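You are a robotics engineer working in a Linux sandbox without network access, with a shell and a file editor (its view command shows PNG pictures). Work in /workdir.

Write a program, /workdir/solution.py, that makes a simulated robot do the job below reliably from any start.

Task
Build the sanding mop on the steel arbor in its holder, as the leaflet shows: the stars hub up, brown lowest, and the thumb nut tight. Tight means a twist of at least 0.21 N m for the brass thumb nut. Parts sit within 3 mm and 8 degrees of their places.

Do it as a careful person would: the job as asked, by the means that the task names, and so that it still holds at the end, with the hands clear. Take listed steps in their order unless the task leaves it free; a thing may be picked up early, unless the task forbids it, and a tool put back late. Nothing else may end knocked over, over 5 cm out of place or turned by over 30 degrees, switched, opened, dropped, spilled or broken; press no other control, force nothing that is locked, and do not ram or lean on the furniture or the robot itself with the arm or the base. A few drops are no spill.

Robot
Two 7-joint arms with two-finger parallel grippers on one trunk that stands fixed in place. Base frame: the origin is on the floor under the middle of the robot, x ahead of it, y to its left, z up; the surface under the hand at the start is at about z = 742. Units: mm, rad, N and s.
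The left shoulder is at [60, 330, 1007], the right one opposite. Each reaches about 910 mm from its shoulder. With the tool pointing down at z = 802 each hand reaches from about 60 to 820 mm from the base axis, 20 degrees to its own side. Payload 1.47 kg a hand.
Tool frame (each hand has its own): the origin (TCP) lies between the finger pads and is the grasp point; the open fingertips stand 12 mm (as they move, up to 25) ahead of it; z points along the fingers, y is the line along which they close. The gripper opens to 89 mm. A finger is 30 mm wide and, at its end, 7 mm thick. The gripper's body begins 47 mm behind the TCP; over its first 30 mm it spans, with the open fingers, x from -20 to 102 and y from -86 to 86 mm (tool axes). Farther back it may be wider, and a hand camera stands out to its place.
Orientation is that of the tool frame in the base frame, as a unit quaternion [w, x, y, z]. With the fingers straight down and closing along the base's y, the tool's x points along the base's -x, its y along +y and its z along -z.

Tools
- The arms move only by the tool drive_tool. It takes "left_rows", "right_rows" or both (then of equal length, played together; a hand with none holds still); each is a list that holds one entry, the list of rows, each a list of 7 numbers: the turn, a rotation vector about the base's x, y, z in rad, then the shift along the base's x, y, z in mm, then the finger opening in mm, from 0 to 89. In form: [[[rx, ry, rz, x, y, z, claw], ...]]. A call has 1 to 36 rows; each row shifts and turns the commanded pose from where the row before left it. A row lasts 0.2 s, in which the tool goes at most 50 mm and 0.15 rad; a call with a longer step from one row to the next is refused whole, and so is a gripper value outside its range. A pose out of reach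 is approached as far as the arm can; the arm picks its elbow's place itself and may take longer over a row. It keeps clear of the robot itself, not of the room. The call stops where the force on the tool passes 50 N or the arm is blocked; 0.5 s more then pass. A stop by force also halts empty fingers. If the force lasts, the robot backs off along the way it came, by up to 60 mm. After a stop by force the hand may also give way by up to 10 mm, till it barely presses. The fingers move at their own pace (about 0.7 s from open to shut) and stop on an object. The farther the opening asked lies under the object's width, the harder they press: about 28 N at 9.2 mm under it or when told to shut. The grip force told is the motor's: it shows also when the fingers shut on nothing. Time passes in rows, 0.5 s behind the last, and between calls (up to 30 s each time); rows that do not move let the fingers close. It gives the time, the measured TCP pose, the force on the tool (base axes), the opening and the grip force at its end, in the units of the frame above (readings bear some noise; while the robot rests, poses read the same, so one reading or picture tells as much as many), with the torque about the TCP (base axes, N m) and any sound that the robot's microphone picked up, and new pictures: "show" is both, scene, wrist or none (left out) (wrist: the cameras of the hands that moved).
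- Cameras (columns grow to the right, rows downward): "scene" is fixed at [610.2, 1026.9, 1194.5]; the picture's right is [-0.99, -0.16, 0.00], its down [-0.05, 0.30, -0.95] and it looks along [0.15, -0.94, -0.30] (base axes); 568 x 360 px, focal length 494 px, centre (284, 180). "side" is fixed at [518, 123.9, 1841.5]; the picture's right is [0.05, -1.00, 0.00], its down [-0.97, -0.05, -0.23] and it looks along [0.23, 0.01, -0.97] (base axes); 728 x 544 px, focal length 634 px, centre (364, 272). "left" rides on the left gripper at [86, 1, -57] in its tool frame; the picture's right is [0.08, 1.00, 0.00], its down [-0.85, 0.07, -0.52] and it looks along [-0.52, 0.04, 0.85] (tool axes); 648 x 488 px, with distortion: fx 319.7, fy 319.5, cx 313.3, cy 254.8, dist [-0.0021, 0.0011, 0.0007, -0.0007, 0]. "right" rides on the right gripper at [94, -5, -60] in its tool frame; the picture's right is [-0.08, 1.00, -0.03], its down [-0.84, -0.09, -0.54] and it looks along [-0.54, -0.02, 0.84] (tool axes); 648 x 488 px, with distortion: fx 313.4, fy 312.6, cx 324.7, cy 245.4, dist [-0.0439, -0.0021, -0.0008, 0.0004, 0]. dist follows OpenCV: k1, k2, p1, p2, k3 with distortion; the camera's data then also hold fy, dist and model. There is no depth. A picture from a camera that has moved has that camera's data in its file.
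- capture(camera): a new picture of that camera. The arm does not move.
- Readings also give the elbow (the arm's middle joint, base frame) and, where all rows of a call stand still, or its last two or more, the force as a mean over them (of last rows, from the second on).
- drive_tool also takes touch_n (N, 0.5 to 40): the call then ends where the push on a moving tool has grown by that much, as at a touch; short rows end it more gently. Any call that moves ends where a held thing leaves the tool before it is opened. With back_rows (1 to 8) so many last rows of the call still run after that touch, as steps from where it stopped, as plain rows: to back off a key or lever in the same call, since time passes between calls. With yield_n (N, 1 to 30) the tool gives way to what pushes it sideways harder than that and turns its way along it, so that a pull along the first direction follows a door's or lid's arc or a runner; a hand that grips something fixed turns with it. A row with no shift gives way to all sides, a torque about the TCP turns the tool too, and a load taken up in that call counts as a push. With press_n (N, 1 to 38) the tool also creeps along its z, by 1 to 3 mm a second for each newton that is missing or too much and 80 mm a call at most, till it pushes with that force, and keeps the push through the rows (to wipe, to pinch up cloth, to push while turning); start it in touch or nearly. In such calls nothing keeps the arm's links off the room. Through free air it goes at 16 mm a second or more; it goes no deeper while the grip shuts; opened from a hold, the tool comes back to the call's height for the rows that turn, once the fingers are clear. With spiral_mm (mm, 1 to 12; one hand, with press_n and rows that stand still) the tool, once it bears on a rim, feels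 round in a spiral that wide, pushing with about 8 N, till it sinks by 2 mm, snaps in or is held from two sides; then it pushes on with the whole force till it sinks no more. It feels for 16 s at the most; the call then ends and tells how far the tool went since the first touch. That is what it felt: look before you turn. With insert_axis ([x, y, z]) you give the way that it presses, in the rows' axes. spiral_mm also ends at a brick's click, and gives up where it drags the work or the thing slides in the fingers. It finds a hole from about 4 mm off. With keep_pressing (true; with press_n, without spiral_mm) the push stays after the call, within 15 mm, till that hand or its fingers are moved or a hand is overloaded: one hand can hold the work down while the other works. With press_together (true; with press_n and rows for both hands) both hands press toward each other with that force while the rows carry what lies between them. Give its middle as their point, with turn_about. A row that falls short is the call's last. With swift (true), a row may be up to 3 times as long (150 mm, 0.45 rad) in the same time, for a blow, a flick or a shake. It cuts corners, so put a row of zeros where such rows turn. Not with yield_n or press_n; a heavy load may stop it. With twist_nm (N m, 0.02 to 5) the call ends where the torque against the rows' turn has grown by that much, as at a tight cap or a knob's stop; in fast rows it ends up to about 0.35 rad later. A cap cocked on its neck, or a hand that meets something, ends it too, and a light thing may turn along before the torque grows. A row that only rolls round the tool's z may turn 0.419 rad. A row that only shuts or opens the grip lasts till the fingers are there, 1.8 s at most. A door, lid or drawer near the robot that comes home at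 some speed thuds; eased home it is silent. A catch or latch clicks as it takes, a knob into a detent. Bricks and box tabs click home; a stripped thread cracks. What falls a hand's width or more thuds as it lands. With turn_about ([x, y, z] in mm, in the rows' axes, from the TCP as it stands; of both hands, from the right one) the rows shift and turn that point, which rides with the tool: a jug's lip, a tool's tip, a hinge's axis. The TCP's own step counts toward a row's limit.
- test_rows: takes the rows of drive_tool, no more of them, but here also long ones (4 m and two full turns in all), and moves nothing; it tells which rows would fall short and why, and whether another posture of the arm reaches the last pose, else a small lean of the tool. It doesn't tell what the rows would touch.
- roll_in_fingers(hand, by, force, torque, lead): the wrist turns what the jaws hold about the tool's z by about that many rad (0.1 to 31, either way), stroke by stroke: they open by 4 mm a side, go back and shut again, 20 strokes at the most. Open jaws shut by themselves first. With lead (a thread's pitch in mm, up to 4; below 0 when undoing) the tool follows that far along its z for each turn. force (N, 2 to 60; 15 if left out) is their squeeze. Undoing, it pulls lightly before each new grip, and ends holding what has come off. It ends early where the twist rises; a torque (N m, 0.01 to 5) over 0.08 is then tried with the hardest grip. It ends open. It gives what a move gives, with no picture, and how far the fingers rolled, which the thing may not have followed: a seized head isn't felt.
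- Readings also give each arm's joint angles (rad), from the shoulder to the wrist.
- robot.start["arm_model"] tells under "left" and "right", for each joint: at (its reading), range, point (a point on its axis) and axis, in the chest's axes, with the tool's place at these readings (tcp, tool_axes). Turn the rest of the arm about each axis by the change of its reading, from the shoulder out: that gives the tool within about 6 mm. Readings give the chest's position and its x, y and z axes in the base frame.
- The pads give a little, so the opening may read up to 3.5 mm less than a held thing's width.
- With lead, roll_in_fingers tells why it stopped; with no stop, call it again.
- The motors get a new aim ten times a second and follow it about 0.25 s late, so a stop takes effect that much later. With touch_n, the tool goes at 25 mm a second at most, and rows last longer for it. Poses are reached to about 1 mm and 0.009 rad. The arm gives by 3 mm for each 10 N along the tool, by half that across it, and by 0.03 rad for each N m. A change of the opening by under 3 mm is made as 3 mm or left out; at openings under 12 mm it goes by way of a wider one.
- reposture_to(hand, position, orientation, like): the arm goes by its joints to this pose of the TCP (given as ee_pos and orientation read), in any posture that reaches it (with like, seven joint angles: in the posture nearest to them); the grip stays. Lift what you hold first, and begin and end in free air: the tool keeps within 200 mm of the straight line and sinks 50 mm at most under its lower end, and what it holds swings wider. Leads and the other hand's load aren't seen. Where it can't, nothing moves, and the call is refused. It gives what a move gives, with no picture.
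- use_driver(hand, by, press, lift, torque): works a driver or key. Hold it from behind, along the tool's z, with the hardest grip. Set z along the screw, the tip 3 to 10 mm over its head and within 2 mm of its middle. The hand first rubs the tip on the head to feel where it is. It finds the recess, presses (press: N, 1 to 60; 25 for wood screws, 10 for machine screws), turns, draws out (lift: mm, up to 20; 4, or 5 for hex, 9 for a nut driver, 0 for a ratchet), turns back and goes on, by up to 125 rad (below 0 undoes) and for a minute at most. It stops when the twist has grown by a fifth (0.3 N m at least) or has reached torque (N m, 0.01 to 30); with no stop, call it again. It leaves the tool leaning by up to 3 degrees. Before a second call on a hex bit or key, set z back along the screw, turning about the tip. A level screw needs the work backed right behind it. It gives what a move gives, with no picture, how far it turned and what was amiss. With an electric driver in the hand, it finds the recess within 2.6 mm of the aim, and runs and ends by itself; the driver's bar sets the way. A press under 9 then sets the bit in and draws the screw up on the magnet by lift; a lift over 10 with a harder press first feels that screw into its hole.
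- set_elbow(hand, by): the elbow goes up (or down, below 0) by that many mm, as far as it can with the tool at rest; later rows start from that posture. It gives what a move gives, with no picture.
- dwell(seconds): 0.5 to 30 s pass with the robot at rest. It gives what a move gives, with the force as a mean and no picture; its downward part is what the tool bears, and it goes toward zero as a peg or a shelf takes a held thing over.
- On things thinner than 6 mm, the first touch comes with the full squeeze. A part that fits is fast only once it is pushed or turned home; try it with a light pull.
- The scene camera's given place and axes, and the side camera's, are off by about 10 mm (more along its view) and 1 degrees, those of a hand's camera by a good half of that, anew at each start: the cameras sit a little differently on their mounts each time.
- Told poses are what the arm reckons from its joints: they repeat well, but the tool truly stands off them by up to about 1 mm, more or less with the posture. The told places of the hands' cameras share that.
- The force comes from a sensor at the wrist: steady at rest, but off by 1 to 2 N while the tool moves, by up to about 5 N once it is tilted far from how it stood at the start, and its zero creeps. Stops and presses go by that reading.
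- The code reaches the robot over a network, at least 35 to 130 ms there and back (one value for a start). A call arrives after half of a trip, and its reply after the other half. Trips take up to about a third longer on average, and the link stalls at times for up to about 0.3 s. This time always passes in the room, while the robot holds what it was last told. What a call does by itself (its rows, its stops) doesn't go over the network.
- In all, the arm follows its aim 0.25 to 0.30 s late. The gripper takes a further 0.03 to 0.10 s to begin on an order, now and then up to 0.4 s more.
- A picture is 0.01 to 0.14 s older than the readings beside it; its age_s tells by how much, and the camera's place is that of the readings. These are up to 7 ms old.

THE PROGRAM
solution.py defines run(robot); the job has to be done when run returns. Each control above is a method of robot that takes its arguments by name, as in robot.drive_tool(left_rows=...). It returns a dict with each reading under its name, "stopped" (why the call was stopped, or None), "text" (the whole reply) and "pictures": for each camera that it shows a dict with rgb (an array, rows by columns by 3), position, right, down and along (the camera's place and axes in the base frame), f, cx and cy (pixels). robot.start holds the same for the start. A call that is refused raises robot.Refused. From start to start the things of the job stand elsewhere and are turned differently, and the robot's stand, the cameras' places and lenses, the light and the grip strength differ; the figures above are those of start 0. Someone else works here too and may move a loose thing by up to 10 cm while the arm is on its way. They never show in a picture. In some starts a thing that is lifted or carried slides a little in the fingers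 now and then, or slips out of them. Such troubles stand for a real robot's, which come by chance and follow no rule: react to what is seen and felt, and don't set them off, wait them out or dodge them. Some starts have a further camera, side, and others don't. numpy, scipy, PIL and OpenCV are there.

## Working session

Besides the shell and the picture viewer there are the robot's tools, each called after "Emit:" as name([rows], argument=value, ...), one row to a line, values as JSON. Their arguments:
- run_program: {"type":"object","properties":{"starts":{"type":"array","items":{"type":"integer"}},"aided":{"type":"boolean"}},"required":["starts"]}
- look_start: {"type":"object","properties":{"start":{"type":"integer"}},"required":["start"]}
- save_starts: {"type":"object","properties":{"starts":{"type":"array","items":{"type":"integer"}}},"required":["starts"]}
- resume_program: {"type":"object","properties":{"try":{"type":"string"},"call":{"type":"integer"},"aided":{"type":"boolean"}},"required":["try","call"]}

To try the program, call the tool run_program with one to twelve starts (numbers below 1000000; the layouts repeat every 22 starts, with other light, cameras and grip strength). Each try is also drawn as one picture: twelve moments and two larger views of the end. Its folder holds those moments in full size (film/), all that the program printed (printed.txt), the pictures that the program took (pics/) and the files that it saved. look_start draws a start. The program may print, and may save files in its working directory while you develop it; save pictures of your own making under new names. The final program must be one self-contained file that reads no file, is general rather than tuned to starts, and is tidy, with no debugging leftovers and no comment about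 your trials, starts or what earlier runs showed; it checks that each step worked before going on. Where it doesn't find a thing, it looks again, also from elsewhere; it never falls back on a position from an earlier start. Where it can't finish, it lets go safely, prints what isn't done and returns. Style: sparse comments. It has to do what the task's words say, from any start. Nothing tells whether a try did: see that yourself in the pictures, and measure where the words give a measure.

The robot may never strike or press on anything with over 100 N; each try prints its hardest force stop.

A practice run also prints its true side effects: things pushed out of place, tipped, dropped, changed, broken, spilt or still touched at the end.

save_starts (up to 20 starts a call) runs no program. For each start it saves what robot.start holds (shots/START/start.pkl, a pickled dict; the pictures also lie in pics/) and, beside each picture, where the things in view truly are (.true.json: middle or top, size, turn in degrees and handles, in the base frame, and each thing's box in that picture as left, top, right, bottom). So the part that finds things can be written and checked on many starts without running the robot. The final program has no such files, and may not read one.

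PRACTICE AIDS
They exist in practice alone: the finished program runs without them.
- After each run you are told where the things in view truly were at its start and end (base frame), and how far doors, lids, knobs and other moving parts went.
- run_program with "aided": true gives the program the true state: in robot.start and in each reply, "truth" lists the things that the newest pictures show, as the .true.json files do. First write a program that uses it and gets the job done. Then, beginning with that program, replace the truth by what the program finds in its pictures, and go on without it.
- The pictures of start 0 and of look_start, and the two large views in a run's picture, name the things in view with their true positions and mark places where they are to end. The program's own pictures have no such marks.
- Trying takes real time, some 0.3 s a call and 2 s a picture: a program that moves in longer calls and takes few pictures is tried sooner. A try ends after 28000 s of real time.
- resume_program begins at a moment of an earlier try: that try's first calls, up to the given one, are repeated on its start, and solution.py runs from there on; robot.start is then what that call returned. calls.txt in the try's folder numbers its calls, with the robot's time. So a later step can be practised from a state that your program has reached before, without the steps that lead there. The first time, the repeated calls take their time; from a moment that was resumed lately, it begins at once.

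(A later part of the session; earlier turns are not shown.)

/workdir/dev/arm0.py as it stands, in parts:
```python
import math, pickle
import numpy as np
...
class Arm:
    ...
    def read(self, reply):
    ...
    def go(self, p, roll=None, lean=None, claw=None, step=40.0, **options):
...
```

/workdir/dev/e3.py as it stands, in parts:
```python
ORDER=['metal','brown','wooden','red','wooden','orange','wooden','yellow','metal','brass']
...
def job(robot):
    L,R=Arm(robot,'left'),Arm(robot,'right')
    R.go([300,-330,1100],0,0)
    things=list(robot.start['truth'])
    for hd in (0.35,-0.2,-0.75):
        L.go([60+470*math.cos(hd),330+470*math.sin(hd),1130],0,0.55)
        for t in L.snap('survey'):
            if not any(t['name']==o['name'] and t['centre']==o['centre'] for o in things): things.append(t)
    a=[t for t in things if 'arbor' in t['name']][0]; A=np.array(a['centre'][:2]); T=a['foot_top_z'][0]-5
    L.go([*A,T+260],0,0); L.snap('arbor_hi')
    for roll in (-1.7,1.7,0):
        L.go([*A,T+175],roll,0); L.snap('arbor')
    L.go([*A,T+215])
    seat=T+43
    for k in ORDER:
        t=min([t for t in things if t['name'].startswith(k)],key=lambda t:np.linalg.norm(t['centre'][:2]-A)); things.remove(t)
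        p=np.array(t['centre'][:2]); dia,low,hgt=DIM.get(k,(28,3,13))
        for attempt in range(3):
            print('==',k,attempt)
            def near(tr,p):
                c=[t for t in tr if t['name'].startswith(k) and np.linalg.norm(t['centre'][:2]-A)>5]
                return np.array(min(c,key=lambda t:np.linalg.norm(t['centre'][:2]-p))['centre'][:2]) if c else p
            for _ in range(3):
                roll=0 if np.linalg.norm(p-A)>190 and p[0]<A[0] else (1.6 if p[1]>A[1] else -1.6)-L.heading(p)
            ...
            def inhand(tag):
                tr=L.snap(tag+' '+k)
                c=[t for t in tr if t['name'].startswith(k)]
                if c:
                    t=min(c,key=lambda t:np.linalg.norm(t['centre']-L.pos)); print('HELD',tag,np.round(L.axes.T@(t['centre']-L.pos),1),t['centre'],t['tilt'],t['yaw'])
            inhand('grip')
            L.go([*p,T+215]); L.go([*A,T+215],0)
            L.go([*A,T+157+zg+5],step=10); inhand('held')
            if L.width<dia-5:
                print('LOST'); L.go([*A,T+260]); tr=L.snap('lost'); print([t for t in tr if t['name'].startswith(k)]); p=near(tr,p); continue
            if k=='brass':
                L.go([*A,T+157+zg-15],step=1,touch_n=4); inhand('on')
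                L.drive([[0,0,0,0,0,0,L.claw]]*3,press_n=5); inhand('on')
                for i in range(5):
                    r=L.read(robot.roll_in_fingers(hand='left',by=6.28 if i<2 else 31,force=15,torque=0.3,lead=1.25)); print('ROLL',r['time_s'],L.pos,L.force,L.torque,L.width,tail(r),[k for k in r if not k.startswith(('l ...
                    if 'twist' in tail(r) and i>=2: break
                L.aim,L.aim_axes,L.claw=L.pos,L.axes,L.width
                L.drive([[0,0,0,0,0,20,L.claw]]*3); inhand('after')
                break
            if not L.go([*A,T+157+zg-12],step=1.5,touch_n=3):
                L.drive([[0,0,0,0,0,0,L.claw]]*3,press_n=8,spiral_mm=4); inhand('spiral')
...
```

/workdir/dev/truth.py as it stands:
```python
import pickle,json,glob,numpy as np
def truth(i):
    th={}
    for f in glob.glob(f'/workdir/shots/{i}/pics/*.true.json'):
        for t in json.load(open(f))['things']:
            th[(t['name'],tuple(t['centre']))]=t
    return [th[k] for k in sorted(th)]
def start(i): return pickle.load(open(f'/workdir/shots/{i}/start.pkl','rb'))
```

```bash
cd /workdir; d=$(ls -d runs/*_start3 | tail -1); cut -c1-240 $d/printed.txt | sed -n 8,32p; echo ...; grep -E "==|HELD|MOVED|LOST|spiral" $d/printed.txt | cut -c1-300 | head -50
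```

```text
  l 29.3 [577.4 279.8 918.6] err [-0.6 -0.2  0.6] [-2.  2.  0.] F [0.  0.2 0.2] w 88.8 0.1 {} 
  l 30.2 [577. 280. 959.] err [-1.  0.  1.] [-2.  0.  2.] F [ 0.1 -0.1  0. ] w 88.8 0.1 {} 
== metal 0
  l 32.1 [424.4 431.5 959. ] err [-0.6  0.5  1. ] [ 1. -4. -3.] F [ 0.1 -0.1 -0.2] w 56.0 0.1 {} 
  l 33.6 [424.4 431.1 813.8] err [-0.6  0.1  0.8] [ 2.  0. -5.] F [ 0.1 -0.5  0. ] w 56.0 0.1 {} 
  l 36.1 [424.7 431.1 769.9] err [-0.3  0.1  1.2] [ 2. -2. -5.] F [ 0.3 -0.4  0. ] w 56.0 0.1 {'touch_n': 5} 
  l 37.1 [424.6 431.1 769.8] err [-0.4  0.1  1.1] [ 2. -2. -5.] F [ 0.1 -0.4  0. ] w 37.9 25.1 {} 
HELD grip [ 0.3  0.2 21.8] [425.0, 431.0, 748.0] 0 138.0
  l 38.8 [424.2 431.3 959.4] err [-0.8  0.3  1.4] [ 2. -2. -5.] F [ 0.3 -0.2  0.1] w 37.9 25.1 {} 
  l 40.8 [577.4 279.4 959.2] err [-0.6 -0.6  1.2] [0. 0. 0.] F [ 0.  -0.4  0.1] w 37.9 24.9 {} 
  l 42.0 [577.4 279.8 931.9] err [-0.6 -0.2  1.2] [0. 0. 2.] F [-0.1 -0.2 -0.5] w 37.9 25.1 {} 
HELD held [ 0.6 -0.3 20.9] [578.0, 280.0, 911.0] 0 117.0
  l 45.1 [577.7 280.  914.8] err [-0.3  0.   1.1] [0. 0. 2.] F [ 0.2 -0.1  0.2] w 37.9 24.9 {'touch_n': 3} 
  l 48.7 [577.8 279.5 858.1] err [-0.2 -0.5  1.1] [0. 0. 2.] F [ 0.4 -0.1  0.1] w 37.9 25.8 {'touch_n': 5} 
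HELD low [ 0.2 -0.5 21.1] [578.0, 280.0, 837.0] 0 117.0
  l 49.8 [577.7 279.5 858. ] err [-0.3 -0.5  1. ] [0. 0. 2.] F [ 0.3 -0.1  0.5] w 48.0 0.1 {} 
  l 51.0 [577.  280.1 959.8] err [-1.   0.1  1.8] [0. 0. 2.] F [ 0.1 -0.2  0.3] w 48.0 0.1 {} 
HELD after [  1.    0.  168.8] [578.0, 280.0, 791.0] 0 119.0
== brown 0
  l 53.1 [499.3 525.5 959.4] err [-0.7  0.5  1.4] [-3. -3. -2.] F [ 0.4 -0.2  0.5] w 44.8 0.0 {} 
  l 54.6 [500.2 525.3 815. ] err [0.2 0.3 2. ] [-2. -2. -4.] F [ 0.4 -0.5  0.5] w 44.8 0.0 {} 
  l 57.1 [500.  524.9 773.1] err [ 0.  -0.1  1.4] [-2. -2. -4.] F [ 0.  -0.3  0.4] w 44.8 0.0 {'touch_n': 5} 
  l 58.8 [499.9 524.9 773.3] err [-0.1 -0.1  1.6] [-2. -2. -4.] F [ 0.  -0.1  0.4] w 26.5 24.4 {} 
HELD grip [ 0.1 -0.1 23.3] [500.0, 525.0, 750.0] 0 -24.0
  l 60.7 [499.8 525.  959.8] err [-0.2  0.   1.8] [-2. -2. -4.] F [0.  0.3 0.3] w 26.5 25.1 {} 
...
== metal 0
HELD grip [ 0.3  0.2 21.8] [425.0, 431.0, 748.0] 0 138.0
HELD held [ 0.6 -0.3 20.9] [578.0, 280.0, 911.0] 0 117.0
HELD low [ 0.2 -0.5 21.1] [578.0, 280.0, 837.0] 0 117.0
HELD after [  1.    0.  168.8] [578.0, 280.0, 791.0] 0 119.0
== brown 0
HELD grip [ 0.1 -0.1 23.3] [500.0, 525.0, 750.0] 0 -24.0
HELD held [-0.1  0.1 23.7] [577.0, 280.0, 912.0] 0 -54.0
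HELD low [ 0.5  0.1 23.7] [578.0, 280.0, 835.0] 0 -54.0
HELD after [  1.2   0.5 156.3] [578.0, 280.0, 803.0] 0 -51.0
== wooden 0
HELD grip [ 0.1  0.  23.5] [649.0, 387.0, 748.0] 0 -75.0
HELD held [ 0.1 -0.3 23.2] [577.0, 280.0, 909.0] 0 -172.0
HELD low [ 0.3  0.  23.7] [578.0, 280.0, 835.0] 0 -172.0
HELD after [  1.4   0.6 146.3] [578.0, 280.0, 814.0] 0 -166.0
== red 0
HELD grip [ 0.  -0.2 24.2] [661.0, 623.0, 750.0] 0 138.0
HELD held [ 0.5  0.1 24.4] [578.0, 280.0, 912.0] 0 41.0
HELD low [ 0.5  0.1 24.5] [578.0, 280.0, 835.0] 0 41.0
HELD after [  1.1  -0.4 135.6] [578.0, 280.0, 825.0] 0 40.0
== wooden 0
HELD grip [ 0.7 -0.1 23.8] [419.0, 319.0, 748.0] 0 -102.0
HELD held [ 0.6  0.  24. ] [578.0, 280.0, 910.0] 0 161.0
HELD low [ 0.5  0.  23.9] [578.0, 280.0, 836.0] 0 161.0
HELD after [  0.5  -0.6 125.5] [578.0, 280.0, 836.0] 0 161.0
== orange 0
HELD grip [ 0.5 -0.4 24.6] [447.0, 87.0, 750.0] 0 -82.0
HELD held [-0.2  0.2 25.1] [579.0, 280.0, 908.0] 0 -55.0
HELD low [-0.2 -0.2 24.5] [579.0, 280.0, 847.0] 1 -54.0
HELD after [ -0.6   0.2 111.2] [578.0, 280.0, 846.0] 0 -54.0
== wooden 0
HELD grip [-0.6  0.2 21.2] [616.0, 469.0, 748.0] 0 77.0
HELD held [-0.4  0.1 21.4] [577.0, 280.0, 910.0] 0 -20.0
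HELD low [-1.1 -0.1 21.7] [577.0, 280.0, 857.0] 0 -20.0
HELD after [ 6.000e-01 -1.000e-01  1.008e+02] [578.0, 280.0, 857.0] 0 -20.0
== yellow 0
HELD grip [ 0.2 -0.3 22.2] [627.0, 138.0, 750.0] 0 28.0
HELD held [ 0.6  0.1 22.8] [578.0, 280.0, 912.0] 0 114.0
HELD low [ 0.2 -0.1 23.2] [578.0, 280.0, 868.0] 0 114.0
HELD after [ 0.8 -0.4 89.1] [578.0, 280.0, 868.0] 0 114.0
== metal 0
HELD grip [ 0.2 -0.7 21.2] [564.0, 28.0, 748.0] 0 163.0
HELD held [ 0.  -0.7 21. ] [578.0, 281.0, 910.0] 0 -172.0
HELD low [ 0.3 -0.2 20.5] [578.0, 280.0, 880.0] 0 -172.0
HELD after [ 0.7  0.2 78.1] [578.0, 280.0, 879.0] 0 -172.0
== brass 0
HELD grip [-0.3 -0.7 20. ] [473.0, 213.0, 749.0] 0 -29.0
HELD held [ 0.2  0.  19.6] [578.0, 280.0, 912.0] 0 57.0
HELD on [ 0.7 -0.5 19.9] [579.0, 280.0, 898.0] 0 57.0
HELD on [ 0.6 -0.4 19.9] [579.0, 280.0, 898.0] 0 57.0
```

```bash
cd /workdir; d=runs/006_start3; ls -la --time-style=full-iso $d | head; grep -E "stopped|thud|click|sound" $d/printed.txt | cut -c1-170; python3 - <<'E'
import re,numpy as np
L=[l for l in open('/workdir/runs/006_start3/printed.txt') if l.startswith('  l')]
print(' '.join(re.search(r'err \[(.*?)\]',l).group(1).split()[2]+('*' if 'stopped' in l else '') for l in L))
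E
```

```text
total 24012
drwxr-xr-x 4 agent agent     4096 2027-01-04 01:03:40.342147810 +0000 .
drwxr-xr-x 5 agent agent     4096 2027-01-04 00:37:10.918071826 +0000 ..
-rw-r--r-- 1 agent agent     4090 1970-01-01 00:00:00.000000000 +0000 calls.txt
drwxr-xr-x 2 agent agent     4096 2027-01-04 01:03:40.170147802 +0000 film
-rw-r--r-- 1 agent agent   993893 1970-01-01 00:00:00.000000000 +0000 film.png
-rw-r--r-- 1 agent agent 23543905 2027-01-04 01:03:31.870147405 +0000 log.pkl
drwxr-xr-x 2 agent agent     4096 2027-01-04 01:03:31.806207428 +0000 pics
-rw-r--r-- 1 agent agent    16213 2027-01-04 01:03:31.846147404 +0000 printed.txt
-rw-r--r-- 1 agent agent     7398 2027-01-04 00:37:10.922668892 +0000 solution.py
  l 166.7 [579.1 279.8 871.5] err [ 1.1 -0.2  4.8] [-0. -2. -4.] F [-0.6  0.1  0.8] w 26.5 26.9 {'touch_n': 5} stopped in row 13 (left hand): the force on the tool change
  l 210.7 [577.8 279.9 891.2] err [-0.2 -0.1  2.5] [0. 0. 4.] F [-0.5  0.3  0.9] w 26.7 22.2 {'touch_n': 5} stopped in row 7 (left hand): the force on the tool changed by
  l 232.3 [577.7 279.8 900.5] err [-0.3 -0.2  1.8] [ 2. -0.  0.] F [-0.5  0.   0.6] w 36.8 22.3 {'touch_n': 5} stopped in row 4 (left hand): the force on the tool changed
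  l 252.3 [578.2 279.6 917.9] err [ 0.2 -0.4  7.2] [-2. -2. -2.] F [-0.2  0.2  0.6] w 30.0 25.2 {'touch_n': 4} stopped in row 18 (left hand): the force on the tool change
ROLL 281.8 [578.2 280.5 916.9] [ 0.  -0.2  0.1] [ 0.03  0.01 -0.01] 45.2 fingers rolled: 6.283 | strokes: 4 ['stopped', 'text', 'time_s', 'chest position', 'chest axes', 
ROLL 311.0 [578.2 281.5 915.8] [-0.2 -0.4  0.1] [ 0.05 -0.01  0.  ] 45.2 fingers rolled: 6.283 | strokes: 4 ['stopped', 'text', 'time_s', 'chest position', 'chest axes', 
ROLL 375.9 [577.6 280.1 914.5] [-0.2 -0.4 -0.2] [ 0.06 -0.01  0.  ] 45.2 fingers rolled: 18.5 | strokes: 7 ['stopped', 'text', 'time_s', 'chest position', 'chest axes', '
ROLL 429.1 [576.9 280.2 913.8] [0.1 0.  0.2] [-0.01  0.04  0.01] 44.0 fingers rolled: 7.191 | strokes: 6 | stopped: the twist at the wrist rose to the torque asked for ['
0.6 0.9 1. 1.4 0.2 1.1 0.6 1. 1. 0.8 1.2 1.1 1.4 1.2 1.2 1.1 1.1 1. 1.8 1.4 2. 1.4 1.6 1.8 2.1 2. 1.5 1.7 1.7 1.3 1.8 2.2 2.6 2.8 3.2 2.4 1.5 1.9 1.7 1.7 2.3 2.3 3. 2.4 2.5 3.6 3.1 2.7 2.8 2.5 2.4 2.6 2.6 2.9 3.2 3.1 2.5 3.2 3.3 3.8 2.9 2.7 3.5 3.6 3. 3.4 2.9 3.9 0.1 -0.6 -0.2 4.8* -0.1 -0.8 -0.1 -0.2 0.5 0.5 0.1 0.2 0.7 0.6 2. 0.1 -0.2 0.6 0.5 0.7 0.5 0.2 1.1 1.1 1.2 2.5* 0. -0.9 0. 1. 0.5 0.5 0.1 0.6 0.3 0.6 1.8* 0. -0.9 0.2 -0.2 0.7 0.3 0.2 0.8 0.9 7.2* 0. -0.4
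```

View /workdir/runs/006_start3/film.png

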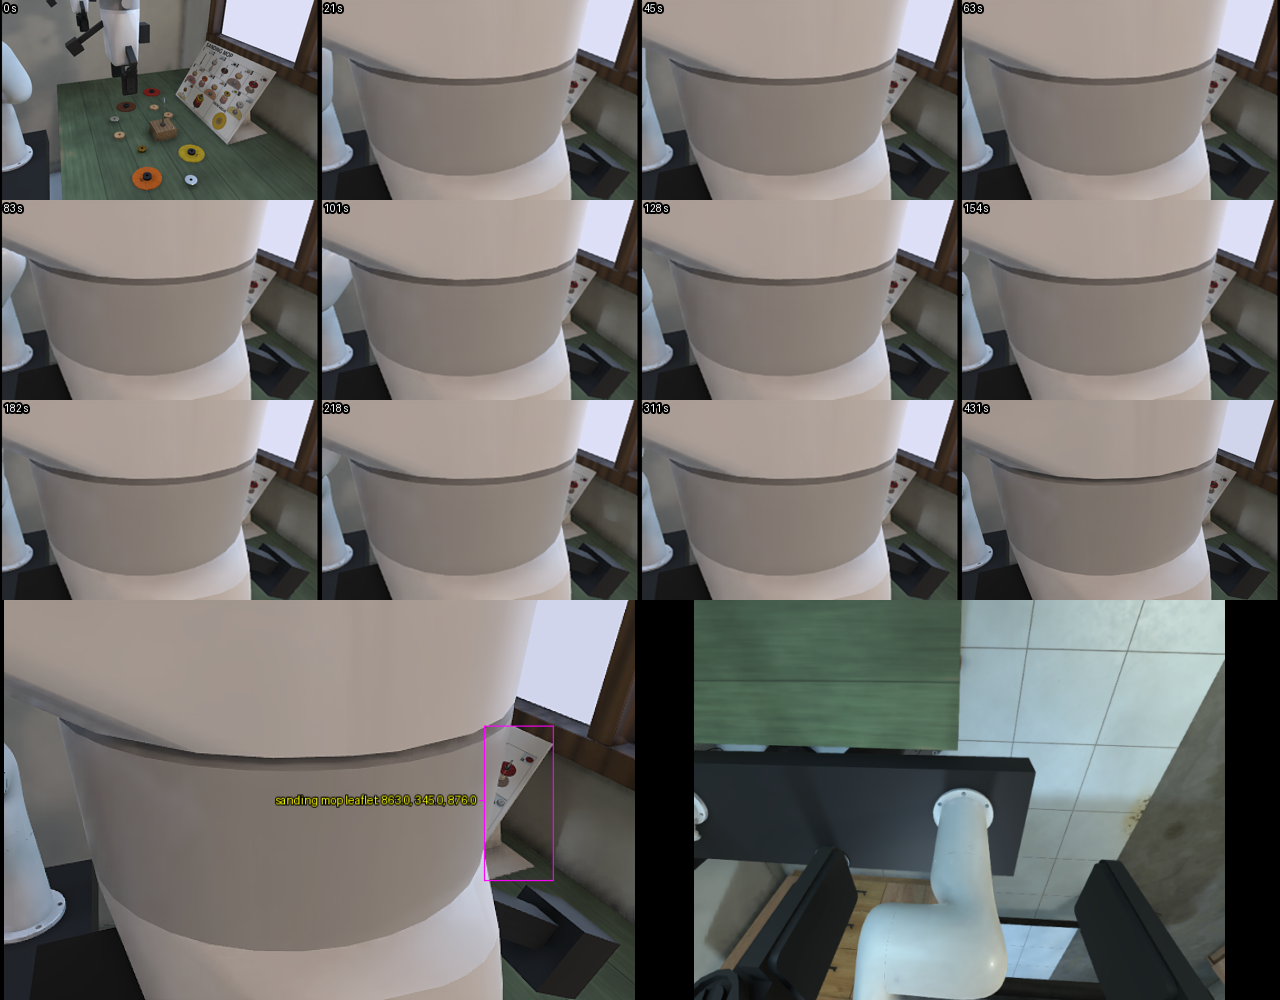

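```bash
cd /workdir; sed -i 's/^import math, pickle/import math, pickle, time\nT0=time.time()/; s/print(. .,self.name\[0\],reply/print(" ",self.name[0],"wall",round(time.time()-T0),reply/' dev/arm0.py
python3 - <<'E'
s=open('/workdir/dev/e3.py').read()
s=s.replace("R.go([300,-330,1100],0,0)","print('T0',T0); R.go([200,-600,1100],0,0)")
s=s.replace("for k in ORDER:","star=min([t for t in things if 'star' in t['name'] and np.linalg.norm(t['centre'][:2]-A)>130],key=lambda t:np.linalg.norm(t['centre'][:2]-L.shoulder[:2]))['name'].split()[0]\n    for k in ['metal','wooden',star,'brass']:")
s=s.replace("key=lambda t:np.linalg.norm(t['centre'][:2]-A)); things.remove(t)","key=lambda t:np.linalg.norm(t['centre'][:2]-L.shoulder[:2])+1000*(np.linalg.norm(t['centre'][:2]-A)<110)); things.remove(t)")
s=s.replace("            if k=='brass':\n","            if k=='brass':\n                L.go([*A,T+157+zg-15],step=1,touch_n=4); inhand('on'); return\n")
open('/workdir/dev/e4.py','w').write(s)
E
cat dev/arm0.py dev/e4.py > solution.py; python3 - <<'E'
import sys,os; sys.path.insert(0,'/workdir/dev')
from truth import *
print([[int(v) for v in start(i)['pictures']['scene']['position']] for i in range(44)])
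E
```

```text
[[610, 1026, 1194], [235, -491, 1186], [268, -438, 1179], [269, -412, 1283], [246, -686, 1167], [164, -548, 1308], [433, -445, 1169], [53, -615, 1067], [322, -505, 1134], [-158, -541, 1355], [329, -656, 1287], [157, -694, 1286], [386, -473, 1133], [-46, 928, 1198], [259, -425, 1124], [989, -262, 1174], [352, -498, 1112], [321, -494, 1142], [162, -606, 1277], [-74, -730, 1366], [489, -656, 1243], [382, -539, 1141], [82, -541, 1107], [279, -528, 1180], [280, -423, 1253], [335, -458, 1200], [158, -610, 1270], [-163, 852, 1249], [401, -403, 1260], [227, -687, 1128], [-32, 906, 1286], [-118, -169, 1206], [298, -613, 1300], [209, -1054, 1434], [-49, -195, 1273], [432, -524, 1091], [-53, 935, 1106], [-196, 941, 1257], [-143, 818, 1211], [-69, 869, 1234], [68, -631, 1067], [110, -528, 1194], [137, -581, 1247], [251, -506, 1169]]
```

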